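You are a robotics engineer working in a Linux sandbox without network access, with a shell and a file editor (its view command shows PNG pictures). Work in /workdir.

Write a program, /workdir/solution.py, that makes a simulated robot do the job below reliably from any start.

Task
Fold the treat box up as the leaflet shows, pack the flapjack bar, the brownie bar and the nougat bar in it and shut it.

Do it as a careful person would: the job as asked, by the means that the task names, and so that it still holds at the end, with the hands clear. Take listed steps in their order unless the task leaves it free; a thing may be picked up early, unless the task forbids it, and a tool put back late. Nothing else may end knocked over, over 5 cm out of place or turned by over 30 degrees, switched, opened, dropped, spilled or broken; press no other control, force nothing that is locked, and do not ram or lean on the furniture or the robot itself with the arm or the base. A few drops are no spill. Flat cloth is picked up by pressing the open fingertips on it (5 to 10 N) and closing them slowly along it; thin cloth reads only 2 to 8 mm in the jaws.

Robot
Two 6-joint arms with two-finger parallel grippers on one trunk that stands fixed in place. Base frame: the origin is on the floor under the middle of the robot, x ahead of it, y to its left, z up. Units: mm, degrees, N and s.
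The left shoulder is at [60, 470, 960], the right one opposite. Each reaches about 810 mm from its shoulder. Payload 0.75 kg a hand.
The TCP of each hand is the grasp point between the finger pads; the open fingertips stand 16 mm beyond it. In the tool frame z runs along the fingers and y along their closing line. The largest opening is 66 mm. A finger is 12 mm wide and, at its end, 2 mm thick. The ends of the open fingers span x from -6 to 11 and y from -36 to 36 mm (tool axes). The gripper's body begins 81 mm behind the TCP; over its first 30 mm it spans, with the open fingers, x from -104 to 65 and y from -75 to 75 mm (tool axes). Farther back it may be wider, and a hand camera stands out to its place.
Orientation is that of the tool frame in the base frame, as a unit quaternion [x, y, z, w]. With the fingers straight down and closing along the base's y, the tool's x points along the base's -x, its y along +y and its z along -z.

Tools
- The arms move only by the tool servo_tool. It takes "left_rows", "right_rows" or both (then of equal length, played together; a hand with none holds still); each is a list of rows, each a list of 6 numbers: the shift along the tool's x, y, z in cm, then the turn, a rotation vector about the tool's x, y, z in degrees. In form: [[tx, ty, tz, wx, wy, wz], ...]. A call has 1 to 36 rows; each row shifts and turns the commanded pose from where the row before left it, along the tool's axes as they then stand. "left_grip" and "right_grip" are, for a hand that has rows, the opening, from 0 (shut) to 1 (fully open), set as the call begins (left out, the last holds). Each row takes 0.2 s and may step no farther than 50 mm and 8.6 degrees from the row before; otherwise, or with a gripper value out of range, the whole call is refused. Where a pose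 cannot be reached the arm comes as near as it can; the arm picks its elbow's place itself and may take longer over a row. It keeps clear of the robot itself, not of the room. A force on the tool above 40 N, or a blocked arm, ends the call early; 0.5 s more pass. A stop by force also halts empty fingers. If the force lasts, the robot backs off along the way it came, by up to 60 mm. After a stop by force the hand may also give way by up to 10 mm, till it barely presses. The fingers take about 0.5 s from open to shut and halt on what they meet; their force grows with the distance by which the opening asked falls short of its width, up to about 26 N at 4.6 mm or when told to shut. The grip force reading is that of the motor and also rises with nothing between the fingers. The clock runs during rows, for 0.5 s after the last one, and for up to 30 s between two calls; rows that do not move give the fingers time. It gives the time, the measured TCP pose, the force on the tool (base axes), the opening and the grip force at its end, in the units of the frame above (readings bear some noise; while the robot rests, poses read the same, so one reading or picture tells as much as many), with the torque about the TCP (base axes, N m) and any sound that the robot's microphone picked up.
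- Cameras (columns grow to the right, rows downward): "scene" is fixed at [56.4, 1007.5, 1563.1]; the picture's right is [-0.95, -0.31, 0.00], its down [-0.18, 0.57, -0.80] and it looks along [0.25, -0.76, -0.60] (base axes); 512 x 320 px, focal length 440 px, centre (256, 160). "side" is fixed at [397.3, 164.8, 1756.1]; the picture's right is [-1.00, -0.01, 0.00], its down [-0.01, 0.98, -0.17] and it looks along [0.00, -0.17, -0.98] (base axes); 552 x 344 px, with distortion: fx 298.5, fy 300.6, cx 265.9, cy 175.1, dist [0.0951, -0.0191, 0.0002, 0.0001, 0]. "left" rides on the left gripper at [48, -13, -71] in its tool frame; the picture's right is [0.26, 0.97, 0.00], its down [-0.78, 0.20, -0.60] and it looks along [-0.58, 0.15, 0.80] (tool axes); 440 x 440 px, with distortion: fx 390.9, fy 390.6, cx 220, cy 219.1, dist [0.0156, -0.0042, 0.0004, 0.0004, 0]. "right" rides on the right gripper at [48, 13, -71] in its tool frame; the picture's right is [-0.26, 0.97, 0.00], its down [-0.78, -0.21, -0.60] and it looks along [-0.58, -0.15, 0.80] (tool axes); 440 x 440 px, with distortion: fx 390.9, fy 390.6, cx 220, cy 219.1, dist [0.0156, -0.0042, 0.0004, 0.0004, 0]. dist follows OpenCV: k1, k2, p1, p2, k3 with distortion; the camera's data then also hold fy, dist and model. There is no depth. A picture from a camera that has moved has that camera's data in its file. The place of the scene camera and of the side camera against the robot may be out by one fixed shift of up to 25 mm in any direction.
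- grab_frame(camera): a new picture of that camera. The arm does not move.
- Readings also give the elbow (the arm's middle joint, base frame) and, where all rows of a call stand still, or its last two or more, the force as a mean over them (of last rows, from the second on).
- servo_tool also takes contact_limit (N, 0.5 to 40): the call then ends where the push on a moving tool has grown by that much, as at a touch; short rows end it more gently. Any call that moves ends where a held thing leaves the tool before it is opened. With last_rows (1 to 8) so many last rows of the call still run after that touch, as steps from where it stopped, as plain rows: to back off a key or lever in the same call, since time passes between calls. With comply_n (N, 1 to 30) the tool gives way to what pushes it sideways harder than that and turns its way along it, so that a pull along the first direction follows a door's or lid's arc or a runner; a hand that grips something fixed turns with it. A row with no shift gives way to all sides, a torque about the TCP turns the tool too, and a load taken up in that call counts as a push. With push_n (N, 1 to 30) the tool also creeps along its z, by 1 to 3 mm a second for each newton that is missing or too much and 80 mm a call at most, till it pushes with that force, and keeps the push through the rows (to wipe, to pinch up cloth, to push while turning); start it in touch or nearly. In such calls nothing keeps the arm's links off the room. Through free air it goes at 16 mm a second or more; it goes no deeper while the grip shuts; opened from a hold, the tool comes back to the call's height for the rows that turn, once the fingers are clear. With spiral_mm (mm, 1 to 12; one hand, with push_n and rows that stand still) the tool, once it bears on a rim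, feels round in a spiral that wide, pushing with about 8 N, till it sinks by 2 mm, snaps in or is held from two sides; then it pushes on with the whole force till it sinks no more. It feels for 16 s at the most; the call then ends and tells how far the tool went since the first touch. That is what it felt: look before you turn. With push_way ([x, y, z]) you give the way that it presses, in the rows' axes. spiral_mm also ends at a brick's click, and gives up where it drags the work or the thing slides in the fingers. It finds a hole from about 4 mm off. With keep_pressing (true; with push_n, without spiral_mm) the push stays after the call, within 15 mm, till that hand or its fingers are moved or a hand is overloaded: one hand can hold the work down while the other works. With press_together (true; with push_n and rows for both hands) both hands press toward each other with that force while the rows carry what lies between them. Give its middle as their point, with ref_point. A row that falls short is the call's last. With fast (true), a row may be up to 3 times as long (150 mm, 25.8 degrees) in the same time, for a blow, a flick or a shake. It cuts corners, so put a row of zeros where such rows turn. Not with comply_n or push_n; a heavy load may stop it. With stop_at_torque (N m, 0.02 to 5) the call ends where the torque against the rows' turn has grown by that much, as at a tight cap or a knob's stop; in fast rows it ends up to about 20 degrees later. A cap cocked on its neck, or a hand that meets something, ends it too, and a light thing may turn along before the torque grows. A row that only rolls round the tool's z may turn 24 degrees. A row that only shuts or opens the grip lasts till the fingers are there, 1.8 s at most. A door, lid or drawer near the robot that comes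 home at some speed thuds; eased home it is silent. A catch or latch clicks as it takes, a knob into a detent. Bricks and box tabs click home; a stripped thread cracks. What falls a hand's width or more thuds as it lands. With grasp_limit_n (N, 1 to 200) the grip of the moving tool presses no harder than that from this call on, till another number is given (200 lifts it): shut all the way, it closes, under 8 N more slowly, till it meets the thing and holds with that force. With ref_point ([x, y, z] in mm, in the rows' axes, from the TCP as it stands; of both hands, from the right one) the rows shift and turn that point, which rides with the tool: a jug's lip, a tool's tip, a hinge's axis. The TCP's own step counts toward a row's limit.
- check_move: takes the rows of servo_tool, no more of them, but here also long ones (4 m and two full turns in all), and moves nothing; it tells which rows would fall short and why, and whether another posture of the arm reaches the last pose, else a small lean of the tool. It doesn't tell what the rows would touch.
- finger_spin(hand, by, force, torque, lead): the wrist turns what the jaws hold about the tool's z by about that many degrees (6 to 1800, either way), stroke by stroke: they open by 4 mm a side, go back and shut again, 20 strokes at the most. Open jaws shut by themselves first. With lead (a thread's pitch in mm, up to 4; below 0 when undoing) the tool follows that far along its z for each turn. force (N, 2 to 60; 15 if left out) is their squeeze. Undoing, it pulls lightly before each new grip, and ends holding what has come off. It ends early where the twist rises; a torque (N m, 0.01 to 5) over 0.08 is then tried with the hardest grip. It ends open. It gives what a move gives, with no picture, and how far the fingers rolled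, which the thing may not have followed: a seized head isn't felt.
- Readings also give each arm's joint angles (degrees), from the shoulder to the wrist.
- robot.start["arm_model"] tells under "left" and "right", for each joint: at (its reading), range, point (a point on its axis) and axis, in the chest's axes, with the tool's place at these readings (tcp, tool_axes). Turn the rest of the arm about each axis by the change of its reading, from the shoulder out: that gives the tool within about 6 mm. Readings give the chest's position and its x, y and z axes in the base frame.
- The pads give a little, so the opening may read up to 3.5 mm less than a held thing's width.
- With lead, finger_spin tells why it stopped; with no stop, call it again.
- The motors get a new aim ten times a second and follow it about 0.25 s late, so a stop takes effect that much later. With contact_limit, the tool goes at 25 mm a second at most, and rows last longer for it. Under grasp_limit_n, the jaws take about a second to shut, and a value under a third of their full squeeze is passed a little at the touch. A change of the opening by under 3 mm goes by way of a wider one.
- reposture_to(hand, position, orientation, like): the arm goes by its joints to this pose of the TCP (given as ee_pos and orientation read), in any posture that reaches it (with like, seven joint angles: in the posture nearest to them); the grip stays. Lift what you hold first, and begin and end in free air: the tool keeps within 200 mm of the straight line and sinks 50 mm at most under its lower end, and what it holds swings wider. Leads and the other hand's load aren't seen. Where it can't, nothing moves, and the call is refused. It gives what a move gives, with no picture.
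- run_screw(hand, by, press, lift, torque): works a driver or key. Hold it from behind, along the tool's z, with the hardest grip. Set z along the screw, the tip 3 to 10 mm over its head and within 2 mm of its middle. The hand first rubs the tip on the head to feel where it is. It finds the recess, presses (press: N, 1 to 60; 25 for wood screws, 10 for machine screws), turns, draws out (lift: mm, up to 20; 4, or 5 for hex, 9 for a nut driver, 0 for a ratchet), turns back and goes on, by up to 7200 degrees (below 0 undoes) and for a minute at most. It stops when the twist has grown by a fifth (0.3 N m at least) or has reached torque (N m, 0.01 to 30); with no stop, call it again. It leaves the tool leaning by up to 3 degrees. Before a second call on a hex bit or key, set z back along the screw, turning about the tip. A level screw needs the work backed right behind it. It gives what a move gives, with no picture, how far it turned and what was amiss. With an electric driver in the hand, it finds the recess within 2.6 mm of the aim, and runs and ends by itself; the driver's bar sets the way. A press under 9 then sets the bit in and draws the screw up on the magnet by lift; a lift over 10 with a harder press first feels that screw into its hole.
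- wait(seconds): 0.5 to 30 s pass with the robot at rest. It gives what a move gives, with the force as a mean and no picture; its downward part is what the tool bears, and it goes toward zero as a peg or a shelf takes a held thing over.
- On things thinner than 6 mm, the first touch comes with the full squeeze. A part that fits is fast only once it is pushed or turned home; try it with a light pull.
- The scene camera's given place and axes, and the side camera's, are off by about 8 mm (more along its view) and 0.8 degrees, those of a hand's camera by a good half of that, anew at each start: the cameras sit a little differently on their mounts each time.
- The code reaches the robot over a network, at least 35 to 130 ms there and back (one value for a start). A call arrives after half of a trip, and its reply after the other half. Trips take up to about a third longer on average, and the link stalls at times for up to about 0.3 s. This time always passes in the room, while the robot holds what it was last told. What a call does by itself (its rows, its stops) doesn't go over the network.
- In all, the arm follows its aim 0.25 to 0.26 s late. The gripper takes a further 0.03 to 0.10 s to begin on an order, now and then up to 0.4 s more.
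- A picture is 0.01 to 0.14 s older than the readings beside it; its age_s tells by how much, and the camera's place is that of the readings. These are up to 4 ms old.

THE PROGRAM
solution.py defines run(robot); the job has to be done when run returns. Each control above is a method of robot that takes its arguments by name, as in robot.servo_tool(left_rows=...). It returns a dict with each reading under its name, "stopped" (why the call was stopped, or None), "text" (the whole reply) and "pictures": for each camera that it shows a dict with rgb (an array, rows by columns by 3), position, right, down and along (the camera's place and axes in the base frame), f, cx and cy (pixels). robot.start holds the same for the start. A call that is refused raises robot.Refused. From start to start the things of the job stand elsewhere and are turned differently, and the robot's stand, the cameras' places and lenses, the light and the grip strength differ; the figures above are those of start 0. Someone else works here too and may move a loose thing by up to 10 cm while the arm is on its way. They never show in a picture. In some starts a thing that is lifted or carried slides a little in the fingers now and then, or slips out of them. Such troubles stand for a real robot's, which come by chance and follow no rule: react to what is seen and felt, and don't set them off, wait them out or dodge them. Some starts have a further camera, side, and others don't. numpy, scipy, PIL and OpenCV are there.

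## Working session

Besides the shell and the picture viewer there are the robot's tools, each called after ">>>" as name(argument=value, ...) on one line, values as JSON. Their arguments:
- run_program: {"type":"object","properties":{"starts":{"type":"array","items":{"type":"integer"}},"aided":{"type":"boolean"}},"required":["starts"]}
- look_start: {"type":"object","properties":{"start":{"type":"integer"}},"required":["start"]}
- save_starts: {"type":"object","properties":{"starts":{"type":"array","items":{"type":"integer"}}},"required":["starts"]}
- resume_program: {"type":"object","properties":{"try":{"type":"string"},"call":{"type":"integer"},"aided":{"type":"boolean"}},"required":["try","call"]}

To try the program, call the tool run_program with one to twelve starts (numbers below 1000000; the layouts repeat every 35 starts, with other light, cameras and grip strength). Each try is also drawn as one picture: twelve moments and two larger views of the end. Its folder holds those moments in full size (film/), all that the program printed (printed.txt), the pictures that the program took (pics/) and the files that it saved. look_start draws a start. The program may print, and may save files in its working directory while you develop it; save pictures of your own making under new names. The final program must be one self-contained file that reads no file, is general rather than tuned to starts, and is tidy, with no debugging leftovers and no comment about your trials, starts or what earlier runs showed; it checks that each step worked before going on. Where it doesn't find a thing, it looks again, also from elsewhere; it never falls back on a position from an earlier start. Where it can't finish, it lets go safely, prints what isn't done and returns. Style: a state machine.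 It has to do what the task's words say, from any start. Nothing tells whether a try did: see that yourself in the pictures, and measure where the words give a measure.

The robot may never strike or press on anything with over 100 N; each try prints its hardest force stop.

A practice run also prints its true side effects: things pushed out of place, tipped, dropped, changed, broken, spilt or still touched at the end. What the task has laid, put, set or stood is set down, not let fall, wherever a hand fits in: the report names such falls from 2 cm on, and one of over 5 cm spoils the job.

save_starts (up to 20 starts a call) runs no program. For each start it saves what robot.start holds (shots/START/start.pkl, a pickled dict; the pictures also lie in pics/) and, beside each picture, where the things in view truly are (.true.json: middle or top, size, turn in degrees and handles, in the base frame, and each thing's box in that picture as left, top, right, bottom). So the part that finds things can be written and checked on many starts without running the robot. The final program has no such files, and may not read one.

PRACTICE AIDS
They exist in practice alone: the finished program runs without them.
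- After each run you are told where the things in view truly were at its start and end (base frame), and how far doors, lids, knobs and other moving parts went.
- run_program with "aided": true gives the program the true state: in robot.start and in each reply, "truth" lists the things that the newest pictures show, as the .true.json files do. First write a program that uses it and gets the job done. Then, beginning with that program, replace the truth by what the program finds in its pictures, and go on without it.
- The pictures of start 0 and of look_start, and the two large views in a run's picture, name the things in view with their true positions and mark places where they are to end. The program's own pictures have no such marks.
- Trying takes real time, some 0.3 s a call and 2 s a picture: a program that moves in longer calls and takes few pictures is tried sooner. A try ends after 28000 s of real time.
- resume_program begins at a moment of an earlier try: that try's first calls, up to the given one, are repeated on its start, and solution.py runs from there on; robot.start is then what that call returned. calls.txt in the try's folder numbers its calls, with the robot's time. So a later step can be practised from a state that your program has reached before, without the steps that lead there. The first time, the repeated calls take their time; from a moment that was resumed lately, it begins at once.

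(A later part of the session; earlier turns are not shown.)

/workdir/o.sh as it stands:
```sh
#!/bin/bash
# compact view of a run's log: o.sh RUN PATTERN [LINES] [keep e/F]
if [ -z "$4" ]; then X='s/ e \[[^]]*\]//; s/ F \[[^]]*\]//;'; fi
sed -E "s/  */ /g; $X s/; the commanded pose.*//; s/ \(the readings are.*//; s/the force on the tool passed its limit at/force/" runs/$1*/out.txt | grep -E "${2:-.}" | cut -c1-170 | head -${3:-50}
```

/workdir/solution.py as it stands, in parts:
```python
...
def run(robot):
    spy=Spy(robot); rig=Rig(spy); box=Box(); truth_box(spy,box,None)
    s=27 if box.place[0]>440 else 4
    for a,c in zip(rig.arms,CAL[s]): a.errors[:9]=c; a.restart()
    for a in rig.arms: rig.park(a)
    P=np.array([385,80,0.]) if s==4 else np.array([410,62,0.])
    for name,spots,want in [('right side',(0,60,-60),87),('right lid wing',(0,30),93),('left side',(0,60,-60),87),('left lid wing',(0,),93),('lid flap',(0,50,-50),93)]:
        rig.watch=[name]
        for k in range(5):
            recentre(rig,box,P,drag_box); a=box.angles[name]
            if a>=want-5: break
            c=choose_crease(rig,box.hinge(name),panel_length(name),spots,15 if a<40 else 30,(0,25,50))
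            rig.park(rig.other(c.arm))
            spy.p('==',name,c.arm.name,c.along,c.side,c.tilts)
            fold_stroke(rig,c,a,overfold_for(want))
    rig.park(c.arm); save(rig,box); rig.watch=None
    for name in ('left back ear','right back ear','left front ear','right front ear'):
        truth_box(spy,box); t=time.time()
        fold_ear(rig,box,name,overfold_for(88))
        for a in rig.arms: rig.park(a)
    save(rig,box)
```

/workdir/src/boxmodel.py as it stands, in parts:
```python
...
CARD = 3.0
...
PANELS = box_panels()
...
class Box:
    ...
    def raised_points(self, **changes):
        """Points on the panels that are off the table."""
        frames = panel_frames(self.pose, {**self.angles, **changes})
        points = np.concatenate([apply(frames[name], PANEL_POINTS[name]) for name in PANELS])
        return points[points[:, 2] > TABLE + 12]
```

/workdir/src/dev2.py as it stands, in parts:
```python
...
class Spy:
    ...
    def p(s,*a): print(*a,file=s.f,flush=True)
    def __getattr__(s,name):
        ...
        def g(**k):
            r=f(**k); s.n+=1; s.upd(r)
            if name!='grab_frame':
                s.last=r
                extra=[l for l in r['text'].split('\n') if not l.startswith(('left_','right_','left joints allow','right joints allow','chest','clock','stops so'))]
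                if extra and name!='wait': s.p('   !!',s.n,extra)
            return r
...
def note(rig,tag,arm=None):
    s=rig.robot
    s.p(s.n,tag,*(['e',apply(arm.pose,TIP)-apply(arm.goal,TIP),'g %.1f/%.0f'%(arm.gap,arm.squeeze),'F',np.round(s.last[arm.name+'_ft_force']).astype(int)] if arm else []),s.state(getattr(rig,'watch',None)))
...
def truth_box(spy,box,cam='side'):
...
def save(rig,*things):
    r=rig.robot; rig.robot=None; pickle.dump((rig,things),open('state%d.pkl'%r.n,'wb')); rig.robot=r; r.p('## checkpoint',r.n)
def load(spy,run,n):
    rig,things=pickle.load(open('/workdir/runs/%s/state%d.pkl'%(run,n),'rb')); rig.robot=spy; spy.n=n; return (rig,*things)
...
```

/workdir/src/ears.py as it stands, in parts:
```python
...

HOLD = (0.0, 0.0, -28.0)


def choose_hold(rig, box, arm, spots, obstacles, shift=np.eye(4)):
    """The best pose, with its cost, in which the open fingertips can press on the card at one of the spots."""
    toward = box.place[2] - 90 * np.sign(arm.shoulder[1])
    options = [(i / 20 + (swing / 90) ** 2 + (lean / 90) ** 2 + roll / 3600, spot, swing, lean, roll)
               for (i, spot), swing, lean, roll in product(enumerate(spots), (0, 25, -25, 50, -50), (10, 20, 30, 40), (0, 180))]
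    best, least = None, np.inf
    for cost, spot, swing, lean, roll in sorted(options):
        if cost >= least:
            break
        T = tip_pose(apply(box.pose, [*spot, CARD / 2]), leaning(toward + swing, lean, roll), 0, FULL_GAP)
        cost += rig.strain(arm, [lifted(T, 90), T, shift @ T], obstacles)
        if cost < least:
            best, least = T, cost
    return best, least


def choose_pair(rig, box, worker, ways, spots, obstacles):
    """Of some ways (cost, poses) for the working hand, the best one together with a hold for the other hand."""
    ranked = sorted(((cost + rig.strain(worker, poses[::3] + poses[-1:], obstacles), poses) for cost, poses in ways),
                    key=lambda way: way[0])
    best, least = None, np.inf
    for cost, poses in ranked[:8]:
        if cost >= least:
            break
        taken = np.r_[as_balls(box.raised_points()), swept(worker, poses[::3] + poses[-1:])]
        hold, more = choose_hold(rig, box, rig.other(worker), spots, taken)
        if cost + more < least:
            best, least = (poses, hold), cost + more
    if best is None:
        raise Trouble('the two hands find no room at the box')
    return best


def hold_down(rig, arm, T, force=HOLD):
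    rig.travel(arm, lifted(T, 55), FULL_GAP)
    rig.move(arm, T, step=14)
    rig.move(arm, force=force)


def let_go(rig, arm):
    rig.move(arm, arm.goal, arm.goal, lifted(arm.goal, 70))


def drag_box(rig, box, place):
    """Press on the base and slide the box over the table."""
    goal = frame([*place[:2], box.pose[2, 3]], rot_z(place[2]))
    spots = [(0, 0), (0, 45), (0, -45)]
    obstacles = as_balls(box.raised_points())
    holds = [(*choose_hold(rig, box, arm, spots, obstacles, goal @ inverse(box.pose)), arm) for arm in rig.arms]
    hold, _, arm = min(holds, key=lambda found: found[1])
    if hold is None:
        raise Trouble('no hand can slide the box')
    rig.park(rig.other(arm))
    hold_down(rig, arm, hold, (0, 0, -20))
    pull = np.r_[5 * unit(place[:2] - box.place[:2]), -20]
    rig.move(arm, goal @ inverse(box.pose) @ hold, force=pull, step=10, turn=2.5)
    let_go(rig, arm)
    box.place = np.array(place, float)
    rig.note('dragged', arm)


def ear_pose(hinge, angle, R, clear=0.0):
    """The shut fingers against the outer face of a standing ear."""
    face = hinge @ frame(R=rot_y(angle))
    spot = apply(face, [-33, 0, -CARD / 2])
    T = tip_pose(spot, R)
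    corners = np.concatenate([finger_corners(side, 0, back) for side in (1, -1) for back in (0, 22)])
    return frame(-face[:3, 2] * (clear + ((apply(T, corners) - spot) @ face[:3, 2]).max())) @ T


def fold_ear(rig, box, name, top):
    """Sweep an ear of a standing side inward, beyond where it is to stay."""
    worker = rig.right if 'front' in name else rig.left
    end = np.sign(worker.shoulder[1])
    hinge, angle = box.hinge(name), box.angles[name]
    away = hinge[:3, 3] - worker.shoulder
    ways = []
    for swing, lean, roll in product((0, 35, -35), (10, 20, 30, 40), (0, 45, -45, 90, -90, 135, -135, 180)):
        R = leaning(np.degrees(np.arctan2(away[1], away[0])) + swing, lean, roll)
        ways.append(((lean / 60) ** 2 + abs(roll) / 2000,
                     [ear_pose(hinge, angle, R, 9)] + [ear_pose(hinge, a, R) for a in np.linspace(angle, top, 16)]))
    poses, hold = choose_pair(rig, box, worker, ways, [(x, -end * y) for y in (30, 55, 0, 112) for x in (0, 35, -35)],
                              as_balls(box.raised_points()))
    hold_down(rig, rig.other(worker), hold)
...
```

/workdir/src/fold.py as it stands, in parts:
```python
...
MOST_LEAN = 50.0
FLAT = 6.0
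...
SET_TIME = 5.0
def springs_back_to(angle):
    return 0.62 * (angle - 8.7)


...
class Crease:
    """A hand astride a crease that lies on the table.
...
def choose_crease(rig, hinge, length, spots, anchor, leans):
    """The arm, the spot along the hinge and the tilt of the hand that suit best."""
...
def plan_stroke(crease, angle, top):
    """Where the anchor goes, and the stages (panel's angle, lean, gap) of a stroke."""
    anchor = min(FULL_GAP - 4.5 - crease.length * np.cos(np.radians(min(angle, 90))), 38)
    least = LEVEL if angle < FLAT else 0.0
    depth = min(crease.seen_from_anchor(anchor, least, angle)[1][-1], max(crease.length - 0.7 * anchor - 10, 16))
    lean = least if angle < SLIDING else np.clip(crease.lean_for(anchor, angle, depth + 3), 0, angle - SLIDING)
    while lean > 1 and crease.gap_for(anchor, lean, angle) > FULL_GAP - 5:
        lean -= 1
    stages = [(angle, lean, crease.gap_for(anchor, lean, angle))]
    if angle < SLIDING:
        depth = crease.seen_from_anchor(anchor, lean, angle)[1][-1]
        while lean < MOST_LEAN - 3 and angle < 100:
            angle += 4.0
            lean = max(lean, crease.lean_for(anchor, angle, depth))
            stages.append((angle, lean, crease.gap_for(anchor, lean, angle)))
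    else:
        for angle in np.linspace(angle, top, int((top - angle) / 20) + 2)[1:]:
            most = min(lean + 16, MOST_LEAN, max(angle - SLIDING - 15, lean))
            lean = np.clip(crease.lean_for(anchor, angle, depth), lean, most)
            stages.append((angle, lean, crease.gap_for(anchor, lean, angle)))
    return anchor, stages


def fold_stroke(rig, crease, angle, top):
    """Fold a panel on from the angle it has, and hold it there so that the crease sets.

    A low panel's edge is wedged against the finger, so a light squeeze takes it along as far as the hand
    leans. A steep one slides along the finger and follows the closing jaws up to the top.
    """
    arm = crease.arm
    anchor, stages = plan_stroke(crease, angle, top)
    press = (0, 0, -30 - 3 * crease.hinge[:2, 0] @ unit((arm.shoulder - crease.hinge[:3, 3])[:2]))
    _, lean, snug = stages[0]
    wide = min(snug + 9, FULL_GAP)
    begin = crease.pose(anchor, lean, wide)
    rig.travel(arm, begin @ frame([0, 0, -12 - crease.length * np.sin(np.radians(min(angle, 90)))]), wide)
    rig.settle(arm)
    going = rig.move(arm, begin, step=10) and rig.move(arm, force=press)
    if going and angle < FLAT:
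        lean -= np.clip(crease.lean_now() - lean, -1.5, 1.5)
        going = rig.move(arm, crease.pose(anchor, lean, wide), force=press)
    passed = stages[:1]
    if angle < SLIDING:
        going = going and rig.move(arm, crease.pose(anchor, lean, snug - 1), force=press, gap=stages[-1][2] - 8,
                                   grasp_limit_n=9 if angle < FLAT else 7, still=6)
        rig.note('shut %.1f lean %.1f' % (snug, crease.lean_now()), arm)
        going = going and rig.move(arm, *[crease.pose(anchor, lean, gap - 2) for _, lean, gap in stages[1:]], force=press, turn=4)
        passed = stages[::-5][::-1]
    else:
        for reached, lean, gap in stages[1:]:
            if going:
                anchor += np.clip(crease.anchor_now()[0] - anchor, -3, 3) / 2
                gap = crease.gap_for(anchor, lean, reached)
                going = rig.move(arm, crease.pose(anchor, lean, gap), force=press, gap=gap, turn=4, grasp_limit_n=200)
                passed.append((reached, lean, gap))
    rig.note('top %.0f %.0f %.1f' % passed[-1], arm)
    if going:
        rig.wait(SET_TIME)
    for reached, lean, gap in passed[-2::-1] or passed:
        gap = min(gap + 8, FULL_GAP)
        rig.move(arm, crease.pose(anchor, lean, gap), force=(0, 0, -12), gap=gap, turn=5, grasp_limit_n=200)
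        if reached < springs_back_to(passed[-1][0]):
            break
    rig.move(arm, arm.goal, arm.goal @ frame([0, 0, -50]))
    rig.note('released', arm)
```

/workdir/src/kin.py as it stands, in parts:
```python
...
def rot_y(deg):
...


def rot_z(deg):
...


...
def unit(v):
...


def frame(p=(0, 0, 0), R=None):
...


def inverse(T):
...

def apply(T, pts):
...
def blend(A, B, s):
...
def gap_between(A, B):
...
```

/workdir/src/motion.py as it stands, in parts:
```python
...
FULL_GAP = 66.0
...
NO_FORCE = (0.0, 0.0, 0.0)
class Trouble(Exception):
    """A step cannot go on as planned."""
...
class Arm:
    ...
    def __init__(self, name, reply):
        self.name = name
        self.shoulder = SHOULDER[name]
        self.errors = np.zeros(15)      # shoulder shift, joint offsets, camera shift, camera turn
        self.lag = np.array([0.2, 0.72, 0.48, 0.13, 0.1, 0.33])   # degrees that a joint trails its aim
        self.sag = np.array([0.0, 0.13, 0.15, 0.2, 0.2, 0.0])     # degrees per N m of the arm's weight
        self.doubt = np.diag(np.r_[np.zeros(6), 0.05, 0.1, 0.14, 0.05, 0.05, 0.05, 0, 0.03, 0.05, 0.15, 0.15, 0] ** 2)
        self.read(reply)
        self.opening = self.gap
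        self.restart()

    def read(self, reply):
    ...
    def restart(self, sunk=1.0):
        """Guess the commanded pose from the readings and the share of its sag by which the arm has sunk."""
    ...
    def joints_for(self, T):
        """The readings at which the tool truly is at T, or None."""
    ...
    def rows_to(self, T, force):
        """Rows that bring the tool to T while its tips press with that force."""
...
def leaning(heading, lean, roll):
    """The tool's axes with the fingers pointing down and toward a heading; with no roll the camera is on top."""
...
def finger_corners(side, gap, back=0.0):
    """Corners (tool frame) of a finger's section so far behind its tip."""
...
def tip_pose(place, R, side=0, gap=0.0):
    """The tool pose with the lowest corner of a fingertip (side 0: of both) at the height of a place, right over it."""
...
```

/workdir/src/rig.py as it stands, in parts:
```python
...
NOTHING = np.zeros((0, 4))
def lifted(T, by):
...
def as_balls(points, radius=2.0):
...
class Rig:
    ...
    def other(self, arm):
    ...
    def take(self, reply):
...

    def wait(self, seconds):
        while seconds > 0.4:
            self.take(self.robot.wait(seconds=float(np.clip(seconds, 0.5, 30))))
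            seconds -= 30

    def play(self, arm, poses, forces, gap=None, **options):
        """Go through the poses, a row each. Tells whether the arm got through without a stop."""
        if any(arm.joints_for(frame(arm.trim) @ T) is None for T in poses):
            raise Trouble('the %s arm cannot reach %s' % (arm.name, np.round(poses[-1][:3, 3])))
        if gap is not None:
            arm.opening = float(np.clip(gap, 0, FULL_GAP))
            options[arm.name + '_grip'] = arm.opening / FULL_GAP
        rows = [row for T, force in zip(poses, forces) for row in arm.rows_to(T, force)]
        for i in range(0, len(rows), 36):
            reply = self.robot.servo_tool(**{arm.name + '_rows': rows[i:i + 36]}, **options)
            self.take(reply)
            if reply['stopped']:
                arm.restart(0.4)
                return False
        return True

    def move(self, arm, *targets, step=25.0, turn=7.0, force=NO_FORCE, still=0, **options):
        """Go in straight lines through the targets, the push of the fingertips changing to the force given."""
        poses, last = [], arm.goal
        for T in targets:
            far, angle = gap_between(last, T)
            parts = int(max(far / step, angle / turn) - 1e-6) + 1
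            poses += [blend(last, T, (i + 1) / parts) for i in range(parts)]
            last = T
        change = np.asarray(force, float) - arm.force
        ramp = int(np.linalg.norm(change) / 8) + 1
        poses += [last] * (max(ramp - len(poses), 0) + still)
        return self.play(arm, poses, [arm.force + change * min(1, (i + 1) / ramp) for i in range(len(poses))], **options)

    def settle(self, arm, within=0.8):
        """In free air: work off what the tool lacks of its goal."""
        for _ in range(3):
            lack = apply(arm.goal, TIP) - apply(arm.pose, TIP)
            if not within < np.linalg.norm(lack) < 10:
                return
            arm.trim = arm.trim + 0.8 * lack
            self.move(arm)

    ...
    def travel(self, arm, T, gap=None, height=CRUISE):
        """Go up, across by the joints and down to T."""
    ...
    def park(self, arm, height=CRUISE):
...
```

```bash
cd /workdir; python3 - <<'EOF'
s=open('src/rig.py').read()
a=s.index('    def wait('); b=s.index('    def settle(')
s=s[:a]+'''    def wait(self, seconds):
        before = [arm.pose for arm in self.arms]
        self.take(self.robot.wait(seconds=float(seconds)))
        for arm, pose in zip(self.arms, before):
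            if gap_between(pose, arm.pose)[0] > 5:
                arm.restart(0.4)

    def play(self, runs, **options):
        """Take each arm through its run of poses and forces, a row each. Tells whether there was no stop."""
        for arm, run in runs.items():
            if any(arm.joints_for(frame(arm.trim) @ T) is None for T, _ in run):
                raise Trouble('the %s arm cannot reach %s' % (arm.name, np.round(run[-1][0][:3, 3])))
        rows = {arm: [row for T, force in run for row in arm.rows_to(T, force)] for arm, run in runs.items()}
        count = max(map(len, rows.values()))
        for i in range(0, count, 36):
            reply = self.robot.servo_tool(**options, **{
                arm.name + '_rows': (rows[arm] + [[0.0] * 6] * count)[i:min(i + 36, count)] for arm in runs})
            self.take(reply)
            if reply['stopped']:
                for arm in runs:
                    arm.restart(0.4)
                return False
        return True

    def move(self, arm, *targets, step=25.0, turn=7.0, force=NO_FORCE, still=0, gap=None, **options):
        """Go in straight lines through the targets, the push of the fingertips changing to the force given."""
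        poses, last = [], arm.goal
        for T in targets:
            far, angle = gap_between(last, T)
            parts = int(max(far / step, angle / turn) - 1e-6) + 1
            poses += [blend(last, T, (i + 1) / parts) for i in range(parts)]
            last = T
        change = np.asarray(force, float) - arm.force
        ramp = int(np.linalg.norm(change) / 8) + 1
        poses += [last] * (max(ramp - len(poses), 0) + still)
        if gap is not None:
            options[arm.name + '_grip'] = float(np.clip(gap / FULL_GAP, 0, 1))
        return self.play({arm: [(T, arm.force + change * min(1, (i + 1) / ramp)) for i, T in enumerate(poses)]}, **options)

'''+s[b:]
open('src/rig.py','w').write(s)
s=open('src/motion.py').read().replace("        self.opening = self.gap\n","")
open('src/motion.py','w').write(s)

s=open('src/fold.py').read()
s=s.replace("    press = (0, 0, -30 - 3 * crease.hinge[:2, 0] @ unit((arm.shoulder - crease.hinge[:3, 3])[:2]))",
"    inward = (arm.shoulder - crease.hinge[:3, 3])[:2]\n    press = (0, 0, -np.interp(np.linalg.norm(inward), [320, 540], [23, 29]) - 3 * crease.hinge[:2, 0] @ unit(inward))")
s=s.replace("grasp_limit_n=9 if angle < FLAT else 7","grasp_limit_n=14 if angle < FLAT else 8")
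s=s.replace("while lean < MOST_LEAN - 3 and angle < 100:","while lean < (32 if least < 0 else MOST_LEAN - 3) and angle < 100:")
open('src/fold.py','w').write(s)

s=open('src/ears.py').read()
s=s.replace("HOLD = (0.0, 0.0, -28.0)","HOLD = (0.0, 0.0, -25.0)")
s=s.replace("obstacles, shift=np.eye(4)):","obstacles, swings=(0, 25, -25, 50, -50), shift=np.eye(4)):").replace("product(enumerate(spots), (0, 25, -25, 50, -50), (10, 20, 30, 40), (0, 180))","product(enumerate(spots), swings, (10, 20, 28, 35, 42), (0, 180))")
s=s.replace("def choose_pair(rig, box, worker, ways, spots, obstacles):","def choose_pair(rig, box, worker, ways, spots, obstacles, **choices):").replace("spots, taken)","spots, taken, **choices)")
a=s.index('def drag_box('); 
s=s[:a]+'''def drag_box(rig, box, place):
    """Press on both ends of the box and slide it over the table."""
    begin, end = box.pose, frame([*place[:2], box.pose[2, 3]], rot_z(place[2]))
    holds = {}
    for arm, ys in ((rig.left, (205, 170, 110)), (rig.right, (-110, -50, -165, -10))):
        spots = [(x, y) for y in ys for x in (0, -40) if y > -80 or box.angles['front wall'] + box.angles['wall top'] < 6]
        holds[arm], _ = choose_hold(rig, box, arm, spots, as_balls(box.raised_points()), shift=end @ inverse(begin))
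        if holds[arm] is None:
            raise Trouble('the %s hand cannot slide the box' % arm.name)
    for arm in rig.arms:
        hold_down(rig, arm, holds[arm], (0, 0, -15))
    far, turn = gap_between(begin, end)
    shifts = [blend(begin, end, s) @ inverse(begin) for s in np.linspace(0, 1, int(max(far / 10, turn / 2)) + 2)]
    rig.play({arm: [(shift @ T, np.r_[4 * unit((shifts[-1] @ T - T)[:2, 3]), -15]) for shift in shifts] for arm, T in holds.items()})
    for arm in rig.arms:
        let_go(rig, arm)
    box.place = np.array(place, float)
    rig.note('dragged')


def ear_pose(hinge, angle, R, clear=0.0):
    """The shut fingers against the outer face of a standing ear, and whether it is their tips that touch it."""
    face = hinge @ frame(R=rot_y(angle))
    spot = apply(face, [-34, 0, -CARD / 2]) - [0, 0, 6]
    T = tip_pose(spot, R)
    corners = np.concatenate([finger_corners(side, 0, back) for back in (0, 30) for side in (1, -1)])
    ahead = (apply(T, corners) - spot) @ face[:3, 2]
    return frame(-face[:3, 2] * (clear + ahead.max())) @ T, ahead.argmax() < len(corners) / 2


def fold_ear(rig, box, name, top):
    """Sweep an ear inward, beyond where it is to stay. The holding hand keeps the side from tipping in."""
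    worker = rig.right if 'front' in name else rig.left
    hinge, angle = box.hinge(name), box.angles[name]
    x, y = np.sign(PANELS[name].hinge[:2, 3])
    ways = []
    for swing, lean, roll in product((-35, -10, 15, 40), (15, 28, 40), (0, 45, -45, 90, -90, 135, -135, 180)):
        R = leaning(box.place[2] - y * (90 - x * swing), lean, roll)
        poses, low = zip(*[ear_pose(hinge, a, R) for a in np.linspace(angle, top, 13)])
        ways.append(((lean / 80) ** 2 + abs(roll) / 2000 + 0.15 * low[-4:].count(False), [ear_pose(hinge, angle, R, 9)[0], *poses]))
    poses, hold = choose_pair(rig, box, worker, ways, [(44.5 * x, -y * far) for far in (30, 50, 10, 68)],
                              as_balls(box.raised_points()), swings=(0,))
    hold_down(rig, rig.other(worker), hold)
    rig.travel(worker, lifted(poses[0], 42), 0)
    if rig.move(worker, *poses, step=8):
        rig.wait(SET_TIME)
        rig.note('ear held', worker)
        rig.move(worker, *poses[:max(int(12 * (springs_back_to(top) - 20 - angle) / (top - angle)), 0) or None:-1])
    rig.move(worker, lifted(worker.goal, 60))
    let_go(rig, rig.other(worker))
    rig.note('ear released', worker)
'''
open('src/ears.py','w').write(s)
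s=open('src/dev2.py').read()
s=s.replace("if extra and name!='wait': s.p(","extra=[l for l in extra if name!='wait' or 'stop' in l or 'back' in l]\n                if extra: s.p(")
open('src/dev2.py','w').write(s)
EOF
sed -i 's/overfold_for(88))/overfold_for(88)+6)/; s/fold_stroke(rig,c,a,overfold_for(want))/fold_stroke(rig,c,a,overfold_for(want)+5)/' solution.py
```

```text
(no output)
```

>>> run_program(starts=[4,27], aided=true)

```text
start 4: the program ran to its end; ended at 693 s after 373 calls; force stops 1, the hardest at 40 N; side effects: none; picture: runs/024_start4/film.png
truly, at the start (base frame, mm): treat box middle [401.0, 48.0, 741.0], turned 4.0 degrees; flapjack bar middle [337.0, -173.0, 752.0], turned 42.0 degrees; treat box inside top [401.0, 50.0, 743.0], turned 4.0 degrees; brownie bar middle [468.0, -188.0, 752.0], turned 67.0 degrees; nougat bar middle [657.0, -158.0, 749.0], turned 159.0 degrees; treat box left side middle [280.0, 40.0, 741.0], turned to 0.0 degrees (shut 90.0, open 0.0); treat box left back ear middle [273.0, 150.0, 741.0], turned to 0.0 degrees (shut 90.0, open 0.0); treat box back wall middle [394.0, 159.0, 741.0], turned to 0.0 degrees (shut 90.0, open 0.0); treat box inner wall middle [412.0, -116.0, 741.0], turned to -0.0 degrees (shut 90.0, open 0.0); treat box front wall middle [408.0, -62.0, 742.0], turned to 0.0 degrees (shut 90.0, open 0.0); treat box left front ear middle [288.0, -72.0, 741.0], turned to -0.0 degrees (shut 90.0, open 0.0); treat box wall top middle [410.0, -90.0, 742.0], turned to -0.0 degrees (shut 90.0, open 0.0); treat box left lid wing middle [276.0, 260.0, 741.0], turned to 0.0 degrees (shut 90.0, open 0.0); treat box lid middle [386.0, 264.0, 741.0], turned to 0.0 degrees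 (shut 90.0, open 0.0); treat box right side middle [521.0, 56.0, 741.0], turned to -0.0 degrees (shut 90.0, open 0.0); treat box right back ear middle [514.0, 166.0, 741.0], turned to 0.0 degrees (shut 90.0, open 0.0)
truly, at the end (base frame, mm): treat box middle [387.0, 66.0, 742.0], turned 0.0 degrees; flapjack bar middle [320.0, -166.0, 752.0], turned 55.0 degrees; treat box inside top [387.0, 68.0, 743.0], turned 0.0 degrees; brownie bar middle [468.0, -187.0, 750.0], turned 68.0 degrees; nougat bar middle [657.0, -158.0, 749.0], turned 159.0 degrees; treat box right lid wing middle [477.0, 286.0, 760.0], turned to 95.3 degrees (shut 90.0, open 0.0); treat box lid flap middle [387.0, 362.0, 761.0], turned to 93.5 degrees (shut 90.0, open 0.0); treat box lid middle [387.0, 282.0, 742.0], turned to -0.0 degrees (shut 90.0, open 0.0); treat box left lid wing middle [295.0, 286.0, 760.0], turned to 92.1 degrees (shut 90.0, open 0.0); treat box right back ear middle [464.0, 150.0, 772.0], turned to 88.9 degrees (shut 90.0, open 0.0); treat box back wall middle [387.0, 177.0, 742.0], turned to 0.0 degrees (shut 90.0, open 0.0); treat box left back ear middle [310.0, 152.0, 772.0], turned to 85.2 degrees (shut 90.0, open 0.0); parts pad middle [465.0, 640.0, 750.0], turned -90.0 degrees; camera cover middle [493.0, 670.0, 755.0], turned -90.0 degrees; box leaflet middle [738.0, 119.0, 873.0], turned -96.0 degrees; treat box right side middle [490.0, 66.0, 765.0], turned to 74.6 degrees (shut 90.0, open 0.0)
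truly, parts that move: treat box left side turns from 90 (shut) to 0 (open) degrees: 0 at the start, 0 to 143.4 on the way, 75 at the end; treat box left back ear turns from 90 (shut) to 0 (open) degrees: 0 at the start, -19.8 to 146.2 on the way, 85.2 at the end; treat box back wall turns from 90 (shut) to 0 (open) degrees: 0 at the start, -0.6 to 0.4 on the way, 0 at the end; treat box inner wall turns from 90 (shut) to 0 (open) degrees: -0 at the start, -0.3 to -0 on the way, -0.1 at the end; treat box front wall turns from 90 (shut) to 0 (open) degrees: 0 at the start, -0.1 to 0.1 on the way, 0 at the end; treat box left front ear turns from 90 (shut) to 0 (open) degrees: -0 at the start, -19.8 to 149.2 on the way, 87.2 at the end; treat box wall top turns from 90 (shut) to 0 (open) degrees: -0 at the start, -0.1 to 0.3 on the way, 0 at the end; treat box left lid wing turns from 90 (shut) to 0 (open) degrees: 0 at the start, 0 to 157.5 on the way, 92.1 at the end

start 27: the program ran to its end; ended at 788 s after 410 calls; force stops 1, the hardest at 41 N; side effects: none; picture: runs/024_start27/film.png
truly, at the start (base frame, mm): treat box middle [447.0, 51.0, 741.0], turned 0.0 degrees; flapjack bar middle [320.0, -190.0, 750.0], turned -71.0 degrees; treat box inside top [447.0, 52.0, 743.0], turned 0.0 degrees; brownie bar middle [450.0, -221.0, 750.0], turned -124.0 degrees; nougat bar middle [565.0, -273.0, 749.0], turned -108.0 degrees; treat box left side middle [326.0, 51.0, 741.0], turned to 0.0 degrees (shut 90.0, open 0.0); treat box left front ear middle [325.0, -61.0, 741.0], turned to -0.0 degrees (shut 90.0, open 0.0); treat box front wall middle [446.0, -60.0, 741.0], turned to -0.0 degrees (shut 90.0, open 0.0); treat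 box wall top middle [446.0, -88.0, 741.0], turned to -0.0 degrees (shut 90.0, open 0.0); treat box left back ear middle [327.0, 161.0, 741.0], turned to 0.0 degrees (shut 90.0, open 0.0); treat box inner wall middle [446.0, -114.0, 741.0], turned to 0.0 degrees (shut 90.0, open 0.0); treat box back wall middle [447.0, 161.0, 741.0], turned to -0.0 degrees (shut 90.0, open 0.0); treat box right side middle [567.0, 50.0, 741.0], turned to 0.0 degrees (shut 90.0, open 0.0); treat box right front ear middle [566.0, -63.0, 741.0], turned to -0.0 degrees (shut 90.0, open 0.0); treat box left lid wing middle [337.0, 271.0, 741.0], turned to 0.0 degrees (shut 90.0, open 0.0); treat box right back ear middle [568.0, 160.0, 741.0], turned to 0.0 degrees (shut 90.0, open 0.0)
truly, at the end (base frame, mm): treat box middle [412.0, 58.0, 741.0], turned 1.0 degrees; flapjack bar middle [317.0, -192.0, 750.0], turned -68.0 degrees; treat box inside top [412.0, 59.0, 743.0], turned 1.0 degrees; brownie bar middle [450.0, -221.0, 750.0], turned -124.0 degrees; nougat bar middle [565.0, -273.0, 749.0], turned -108.0 degrees; thumb screw middle [465.0, 465.0, 763.0], turned 90.0 degrees; thumb screw middle [525.0, 465.0, 763.0], turned 90.0 degrees; treat box lid flap middle [408.0, 353.0, 761.0], turned to 95.5 degrees (shut 90.0, open 0.0); treat box right lid wing middle [501.0, 278.0, 760.0], turned to 91.7 degrees (shut 90.0, open 0.0); treat box lid middle [409.0, 274.0, 741.0], turned to 0.0 degrees (shut 90.0, open 0.0); parts pad middle [465.0, 540.0, 750.0], turned -90.0 degrees; treat box left lid wing middle [318.0, 276.0, 760.0], turned to 91.2 degrees (shut 90.0, open 0.0); camera cover middle [493.0, 570.0, 755.0], turned -90.0 degrees; face plate middle [390.0, 570.0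, 761.0], turned -90.0 degrees; treat box right back ear middle [488.0, 143.0, 772.0], turned to 87.6 degrees (shut 90.0, open 0.0); treat box back wall middle [410.0, 168.0, 741.0], turned to -0.0 degrees (shut 90.0, open 0.0)
truly, parts that move: treat box left side turns from 90 (shut) to 0 (open) degrees: 0 at the start, 0 to 145 on the way, 76.8 at the end; treat box left front ear turns from 90 (shut) to 0 (open) degrees: -0 at the start, -25.3 to 149.2 on the way, 87.1 at the end; treat box front wall turns from 90 (shut) to 0 (open) degrees: -0 at the start, -0 to 0.7 on the way, 0 at the end; treat box wall top turns from 90 (shut) to 0 (open) degrees: -0 at the start, -0 to 0.4 on the way, 0.3 at the end; treat box left back ear turns from 90 (shut) to 0 (open) degrees: 0 at the start, -25.3 to 149.1 on the way, 87 at the end; treat box inner wall turns from 90 (shut) to 0 (open) degrees: 0 at the start, -0.1 to 0 on the way, -0.1 at the end; treat box back wall turns from 90 (shut) to 0 (open) degrees: -0 at the start, -1.2 to 0.4 on the way, -0 at the end; treat box right side turns from 90 (shut) to 0 (open) degrees: 0 at the start, 0 to 142.9 on the way, 74.3 at the end
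```

```bash
cd /workdir; for s in 4 27; do ./o.sh 024_start$s "released|!!|##|top|UNEX|drag|held" 70 | sed -E 's/ g [0-9./]*//; s/released/rel/' | paste - - ; done
```

```text
12 dragged [393, 73] 1 	25 top 44 32 57.3 [393, 74] 2 R=40
29 rel [389, 74] 3 R=19	39 top 83 49 47.6 [388, 74] 3 R=79
43 rel [386, 75] 3 R=44	55 top 154 50 8.4 [387, 74] 3 R=142
61 rel [385, 74] 4 R=84	73 top 56 34 53.9 [382, 74] 5 RW=14
77 rel [379, 74] 5 RW=14	88 dragged [385, 78] 1 RW=14
100 top 90 49 42.8 [385, 78] 1 RW=93	104 rel [384, 78] 1 RW=53
115 top 164 38 8.9 [380, 78] 2 RW=148	121 rel [374, 75] 3 RW=83
134 top 164 37 9.8 [375, 76] 3 RW=162	141 rel [372, 74] 4 RW=96
153 dragged [385, 79] 1 RW=96	168 top 44 32 57.3 [385, 79] 1 L=44
172 rel [388, 77] 1 L=20	179 top 84 48 47.0 [389, 77] 1 L=88
183 rel [389, 77] 1 L=45	197 top 154 50 7.7 [388, 77] 1 L=142
203 rel [388, 78] 1 L=83	215 top 57 34 53.7 [387, 78] 1 LW=54
219 rel [393, 78] 0 LW=28	229 top 100 40 37.9 [393, 78] 0 LW=116
234 rel [395, 77] 0 LW=58	248 top 164 37 9.2 [396, 77] 0 LW=158
 !! 250 ['stopped in row 2 (left hand): force 40 N	254 rel [407, 73] -2 LW=92
265 dragged [388, 79] 0 LW=92	279 top 57 34 53.7 [389, 84] 0 flap=51
283 rel [389, 74] 0 flap=26	293 top 102 43 37.1 [389, 74] 0 flap=116
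298 rel [389, 72] 0 flap=58	312 top 164 37 9.1 [389, 74] 0 flap=159
318 rel [391, 68] 0 flap=94	## checkpoint 321
328 ear held [391, 68] 0 L=75 R=83 LF=-4 RF=-6 LB=146 LW=92	331 ear rel [390, 65] 0 L=75 R=83 LF=-4 RF=-6 LB=85 LW=92
341 ear held [390, 66] 0 L=75 R=76 LF=-4 RF=-6 LB=85 RB=152 RW=95	344 ear rel [389, 64] -1 L=75 R=76 RF=-6 LB=85 RB=89 RW=95
354 ear held [389, 64] 0 L=75 R=76 LF=149 RF=-6 LB=85 RB=89	357 ear rel [388, 65] 0 L=75 R=76 LF=87 RF=-6 LB=85 RB=89 LW=92
367 ear held [388, 65] 0 L=75 R=75 LF=87 RF=158 LB=85 RB=89	370 ear rel [387, 66] 0 L=75 R=75 LF=87 RF=93 LB=85 RB=89 RW=95
## checkpoint 373	
12 dragged [417, 56] -1 	25 top 44 32 57.3 [413, 57] 0 R=38
29 rel [410, 58] 0 R=18	39 top 82 49 48.2 [410, 57] 1 R=79
43 rel [406, 59] 1 R=44	56 top 154 50 8.4 [406, 59] 1 R=141
62 rel [404, 59] 2 R=84	74 top 56 34 53.9 [404, 60] 3 RW=6
78 rel [400, 59] 3 RW=6	89 top 62 34 52.1 [396, 61] 4 RW=20
93 rel [394, 59] 4 RW=20	104 dragged [410, 61] 1 RW=20
116 top 96 47 40.3 [410, 61] 1 RW=117	121 rel [407, 61] 1 RW=64
133 top 164 37 11.2 [402, 62] 3 RW=157	139 rel [396, 60] 3 RW=92
151 dragged [411, 62] 1 RW=92	166 top 44 32 57.2 [410, 61] 1 L=42
170 rel [414, 60] 1 L=20	180 top 84 49 47.2 [414, 60] 1 L=85
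184 rel [415, 61] 1 L=48	198 top 154 50 10.4 [414, 59] 1 L=143
204 rel [422, 57] 1 L=85	216 top 57 34 53.7 [420, 57] 1 LW=54
220 rel [429, 57] 1 LW=28	231 dragged [412, 60] 0 LW=28
243 top 100 40 37.8 [413, 60] 0 LW=111	 !! 245 ['stopped in row 2 (left hand): force 41 N
248 rel [425, 53] -4 LW=60	259 dragged [418, 61] 0 LW=60
275 top 164 37 9.3 [417, 60] 0 LW=159	281 rel [424, 59] -1 LW=91
292 dragged [414, 61] 0 LW=91	306 top 57 34 53.7 [415, 65] 0 flap=51
310 rel [415, 57] 0 flap=26	320 top 102 43 36.9 [415, 57] 0 flap=120
325 rel [414, 55] 0 flap=64	338 top 164 36 9.8 [415, 55] 0 flap=163
344 rel [417, 48] 0 flap=96	355 dragged [416, 58] 1 flap=96
## checkpoint 358	366 ear held [415, 58] 1 L=77 R=82 LF=-8 RF=-4 LB=149 LW=91
369 ear rel [414, 56] 1 L=77 R=82 LF=-8 RF=-4 LB=87 LW=91	379 ear held [415, 57] 1 L=77 R=77 LF=-8 RF=-4 LB=87 RB=150 RW=92
382 ear rel [414, 56] 1 L=77 R=76 RF=-4 LB=87 RB=88 RW=92	391 ear held [414, 55] 1 L=77 R=76 LF=149 RF=-4 LB=87 RB=88
394 ear rel [413, 57] 1 L=77 R=76 LF=87 RF=-4 LB=87 RB=88 LW=91	404 ear held [413, 57] 1 L=77 R=74 LF=87 RF=153 LB=87 RB=88
407 ear rel [412, 58] 1 L=77 R=74 LF=87 RF=89 LB=87 RB=88 RW=92	## checkpoint 410
```

```bash
cd /workdir; python3 - <<'EOF'
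s=open('src/fold.py').read()
s=s.replace('''        rig.wait(SET_TIME)
    for reached''','''        rig.wait(SET_TIME)
        rig.move(arm, force=(0, 0, -8))
    for reached''').replace("force=(0, 0, -12), gap=gap, turn=5","force=(0, 0, -5), gap=gap, turn=7")
open('src/fold.py','w').write(s)
EOF
cat > src/front.py <<'EOF'
from ears import *

# ---------------------------------------------------------------- the front wall

ROLL_LENGTH = 52.9          # wall top and inner wall, between the tabs


def on_inner_wall(wall, bend, along):
    """Distance inward from the front crease, and height, of a point on the inner wall's outer face."""
    turns = np.radians([wall, wall + bend / 2, wall + bend, wall + bend - 90])
    lengths = np.array([48.0, 6.8, along, CARD / 2])
    return -lengths @ np.cos(turns), lengths @ np.sin(turns) - CARD / 2


def roll_front(rig, box):
    """Sweep the front wall up and its inner wall over the ears, then pinch the two till the tabs click."""
    arm = rig.right
    sweep = [(-108, 22), (-76, 22)] + [on_inner_wall(*shape) for shape in (
        (15, 60, 21), (28, 61, 21), (40, 62, 21), (53, 64, 21), (65, 66, 21), (77, 70, 22), (86, 78, 25), (89, 91, 31))]
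    pinch = []
    for bend, lean in ((110, -21), (128, -15), (145, -8), (160, -2), (172, 2)):
        inward, height = on_inner_wall(90, bend, 31)
        pinch.append((inward, lean, (inward + CARD / 2) / np.cos(np.radians(lean)), height))
    pinch.append((7.3, 3, 8.0, 15))
    ways = []
    for side, tilt in product((1, -1), (0, 10, -10, 20, -20)):
        crease = Crease(arm, box.hinge('front wall'), 0, 0, side, (tilt, tilt))
        ways.append(((tilt / 25) ** 2, [crease.pose(inward, -25, 42, height) for inward, height in sweep] + [crease.pose(*stage) for stage in pinch]))
    poses, hold = choose_pair(rig, box, arm, ways, [(x, y) for y in (35, 50) for x in (0, -30, 30)], NOTHING)
    hold_down(rig, rig.left, hold, (0, 0, -28))
    rig.travel(arm, lifted(poses[0], 25), 42)
    rig.settle(arm)
    for T in poses[:len(sweep)]:
        rig.move(arm, T, step=8)
        rig.note('sweep', arm)
    rig.robot.grab_frame(camera='left')
    for T, stage in zip(poses[len(sweep):], pinch):
        rig.move(arm, T, step=5, gap=stage[2] if stage is not pinch[-1] else 0, grasp_limit_n=200, still=1)
        rig.note('pinch %.1f' % stage[2], arm)
    rig.wait(3)
    rig.note('held', arm)
    rig.robot.grab_frame(camera='left')
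    rig.move(arm, gap=30, still=2)
    rig.note('opened', arm)
    rig.move(arm, lifted(arm.goal, 60))
    let_go(rig, rig.left)
    rig.note('front released', arm)
EOF
cat > solution.py <<'EOF'
import sys; sys.path.insert(0,'/workdir/src')
from front import *
from dev2 import *
def run(robot):
    spy=Spy(robot); rig,box=load(spy,'024_start4',373)
    rig.watch=['front wall','wall top','inner wall','left side','right side','left front ear','right front ear']
    for k in range(4):
        truth_box(spy,box); a=box.angles['wall top']+box.angles['inner wall']
        if a>=33: break
        c=choose_crease(rig,box.hinge('wall top'),ROLL_LENGTH,(0,),10,(0,25,50))
        rig.park(rig.other(c.arm)); spy.p('==',c.arm.name,c.along,c.side,c.tilts)
        fold_stroke(rig,c,a,100)
    rig.park(c.arm); truth_box(spy,box); save(rig,box)
    roll_front(rig,box)
    for a in rig.arms: rig.park(a)
    save(rig,box)
EOF
```

```text
(no output)
```

>>> resume_program(try="024_start4", call=373, aided=true)

```text
start 4: the program crashed; ended at 693 s after 1 calls; force stops 1, the hardest at 40 N; side effects: none; picture: runs/025_start4/film.png
truly, at the start (base frame, mm): treat box middle [401.0, 48.0, 741.0], turned 4.0 degrees; flapjack bar middle [337.0, -173.0, 752.0], turned 42.0 degrees; treat box inside top [401.0, 50.0, 743.0], turned 4.0 degrees; brownie bar middle [468.0, -188.0, 752.0], turned 67.0 degrees; nougat bar middle [657.0, -158.0, 749.0], turned 159.0 degrees; treat box left side middle [280.0, 40.0, 741.0], turned to 0.0 degrees (shut 90.0, open 0.0); treat box left back ear middle [273.0, 150.0, 741.0], turned to 0.0 degrees (shut 90.0, open 0.0); treat box back wall middle [394.0, 159.0, 741.0], turned to 0.0 degrees (shut 90.0, open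 0.0); treat box inner wall middle [412.0, -116.0, 741.0], turned to -0.0 degrees (shut 90.0, open 0.0); treat box front wall middle [408.0, -62.0, 742.0], turned to 0.0 degrees (shut 90.0, open 0.0); treat box left front ear middle [288.0, -72.0, 741.0], turned to -0.0 degrees (shut 90.0, open 0.0); treat box wall top middle [410.0, -90.0, 742.0], turned to -0.0 degrees (shut 90.0, open 0.0); treat box left lid wing middle [276.0, 260.0, 741.0], turned to 0.0 degrees (shut 90.0, open 0.0); treat box lid middle [386.0, 264.0, 741.0], turned to 0.0 degrees (shut 90.0, open 0.0); treat box right side middle [521.0, 56.0, 741.0], turned to -0.0 degrees (shut 90.0, open 0.0); treat box right back ear middle [514.0, 166.0, 741.0], turned to 0.0 degrees (shut 90.0, open 0.0)
truly, at the end (base frame, mm): treat box middle [387.0, 66.0, 742.0], turned 0.0 degrees; flapjack bar middle [320.0, -166.0, 752.0], turned 55.0 degrees; treat box inside top [387.0, 68.0, 743.0], turned 0.0 degrees; brownie bar middle [468.0, -187.0, 750.0], turned 68.0 degrees; nougat bar middle [657.0, -158.0, 749.0], turned 159.0 degrees; treat box right lid wing middle [477.0, 286.0, 760.0], turned to 95.3 degrees (shut 90.0, open 0.0); treat box lid flap middle [387.0, 362.0, 761.0], turned to 93.5 degrees (shut 90.0, open 0.0); treat box lid middle [387.0, 282.0, 742.0], turned to -0.0 degrees (shut 90.0, open 0.0); treat box left lid wing middle [295.0, 286.0, 760.0], turned to 92.1 degrees (shut 90.0, open 0.0); treat box right back ear middle [464.0, 150.0, 772.0], turned to 88.9 degrees (shut 90.0, open 0.0); treat box back wall middle [387.0, 177.0, 742.0], turned to 0.0 degrees (shut 90.0, open 0.0); treat box left back ear middle [310.0, 152.0, 772.0], turned to 85.2 degrees (shut 90.0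, open 0.0); parts pad middle [465.0, 640.0, 750.0], turned -90.0 degrees; camera cover middle [493.0, 670.0, 755.0], turned -90.0 degrees; box leaflet middle [738.0, 119.0, 873.0], turned -96.0 degrees; treat box right side middle [490.0, 66.0, 765.0], turned to 74.6 degrees (shut 90.0, open 0.0)
truly, parts that move: treat box left side turns from 90 (shut) to 0 (open) degrees: 0 at the start, 0 to 143.4 on the way, 75 at the end; treat box left back ear turns from 90 (shut) to 0 (open) degrees: 0 at the start, -19.8 to 146.2 on the way, 85.2 at the end; treat box back wall turns from 90 (shut) to 0 (open) degrees: 0 at the start, -0.6 to 0.4 on the way, 0 at the end; treat box inner wall turns from 90 (shut) to 0 (open) degrees: -0 at the start, -0.3 to -0 on the way, -0.1 at the end; treat box front wall turns from 90 (shut) to 0 (open) degrees: 0 at the start, -0.1 to 0.1 on the way, 0 at the end; treat box left front ear turns from 90 (shut) to 0 (open) degrees: -0 at the start, -19.8 to 149.2 on the way, 87.2 at the end; treat box wall top turns from 90 (shut) to 0 (open) degrees: -0 at the start, -0.1 to 0.3 on the way, 0 at the end; treat box left lid wing turns from 90 (shut) to 0 (open) degrees: 0 at the start, 0 to 157.5 on the way, 92.1 at the end
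Traceback (most recent call last):
  File "solution.py", line 10, in run
    c=choose_crease(rig,box.hinge('wall top'),ROLL_LENGTH,(0,),10,(0,25,50))
  File "/workdir/src/fold.py", line 76, in choose_crease
    raise Trouble('no hand can get astride the crease')
motion.Trouble: no hand can get astride the crease
```

```bash
cd /workdir; ./o.sh 025 "" 45 1; ls runs/025*/pics
```

```text
425_side.json
425_side.png
```

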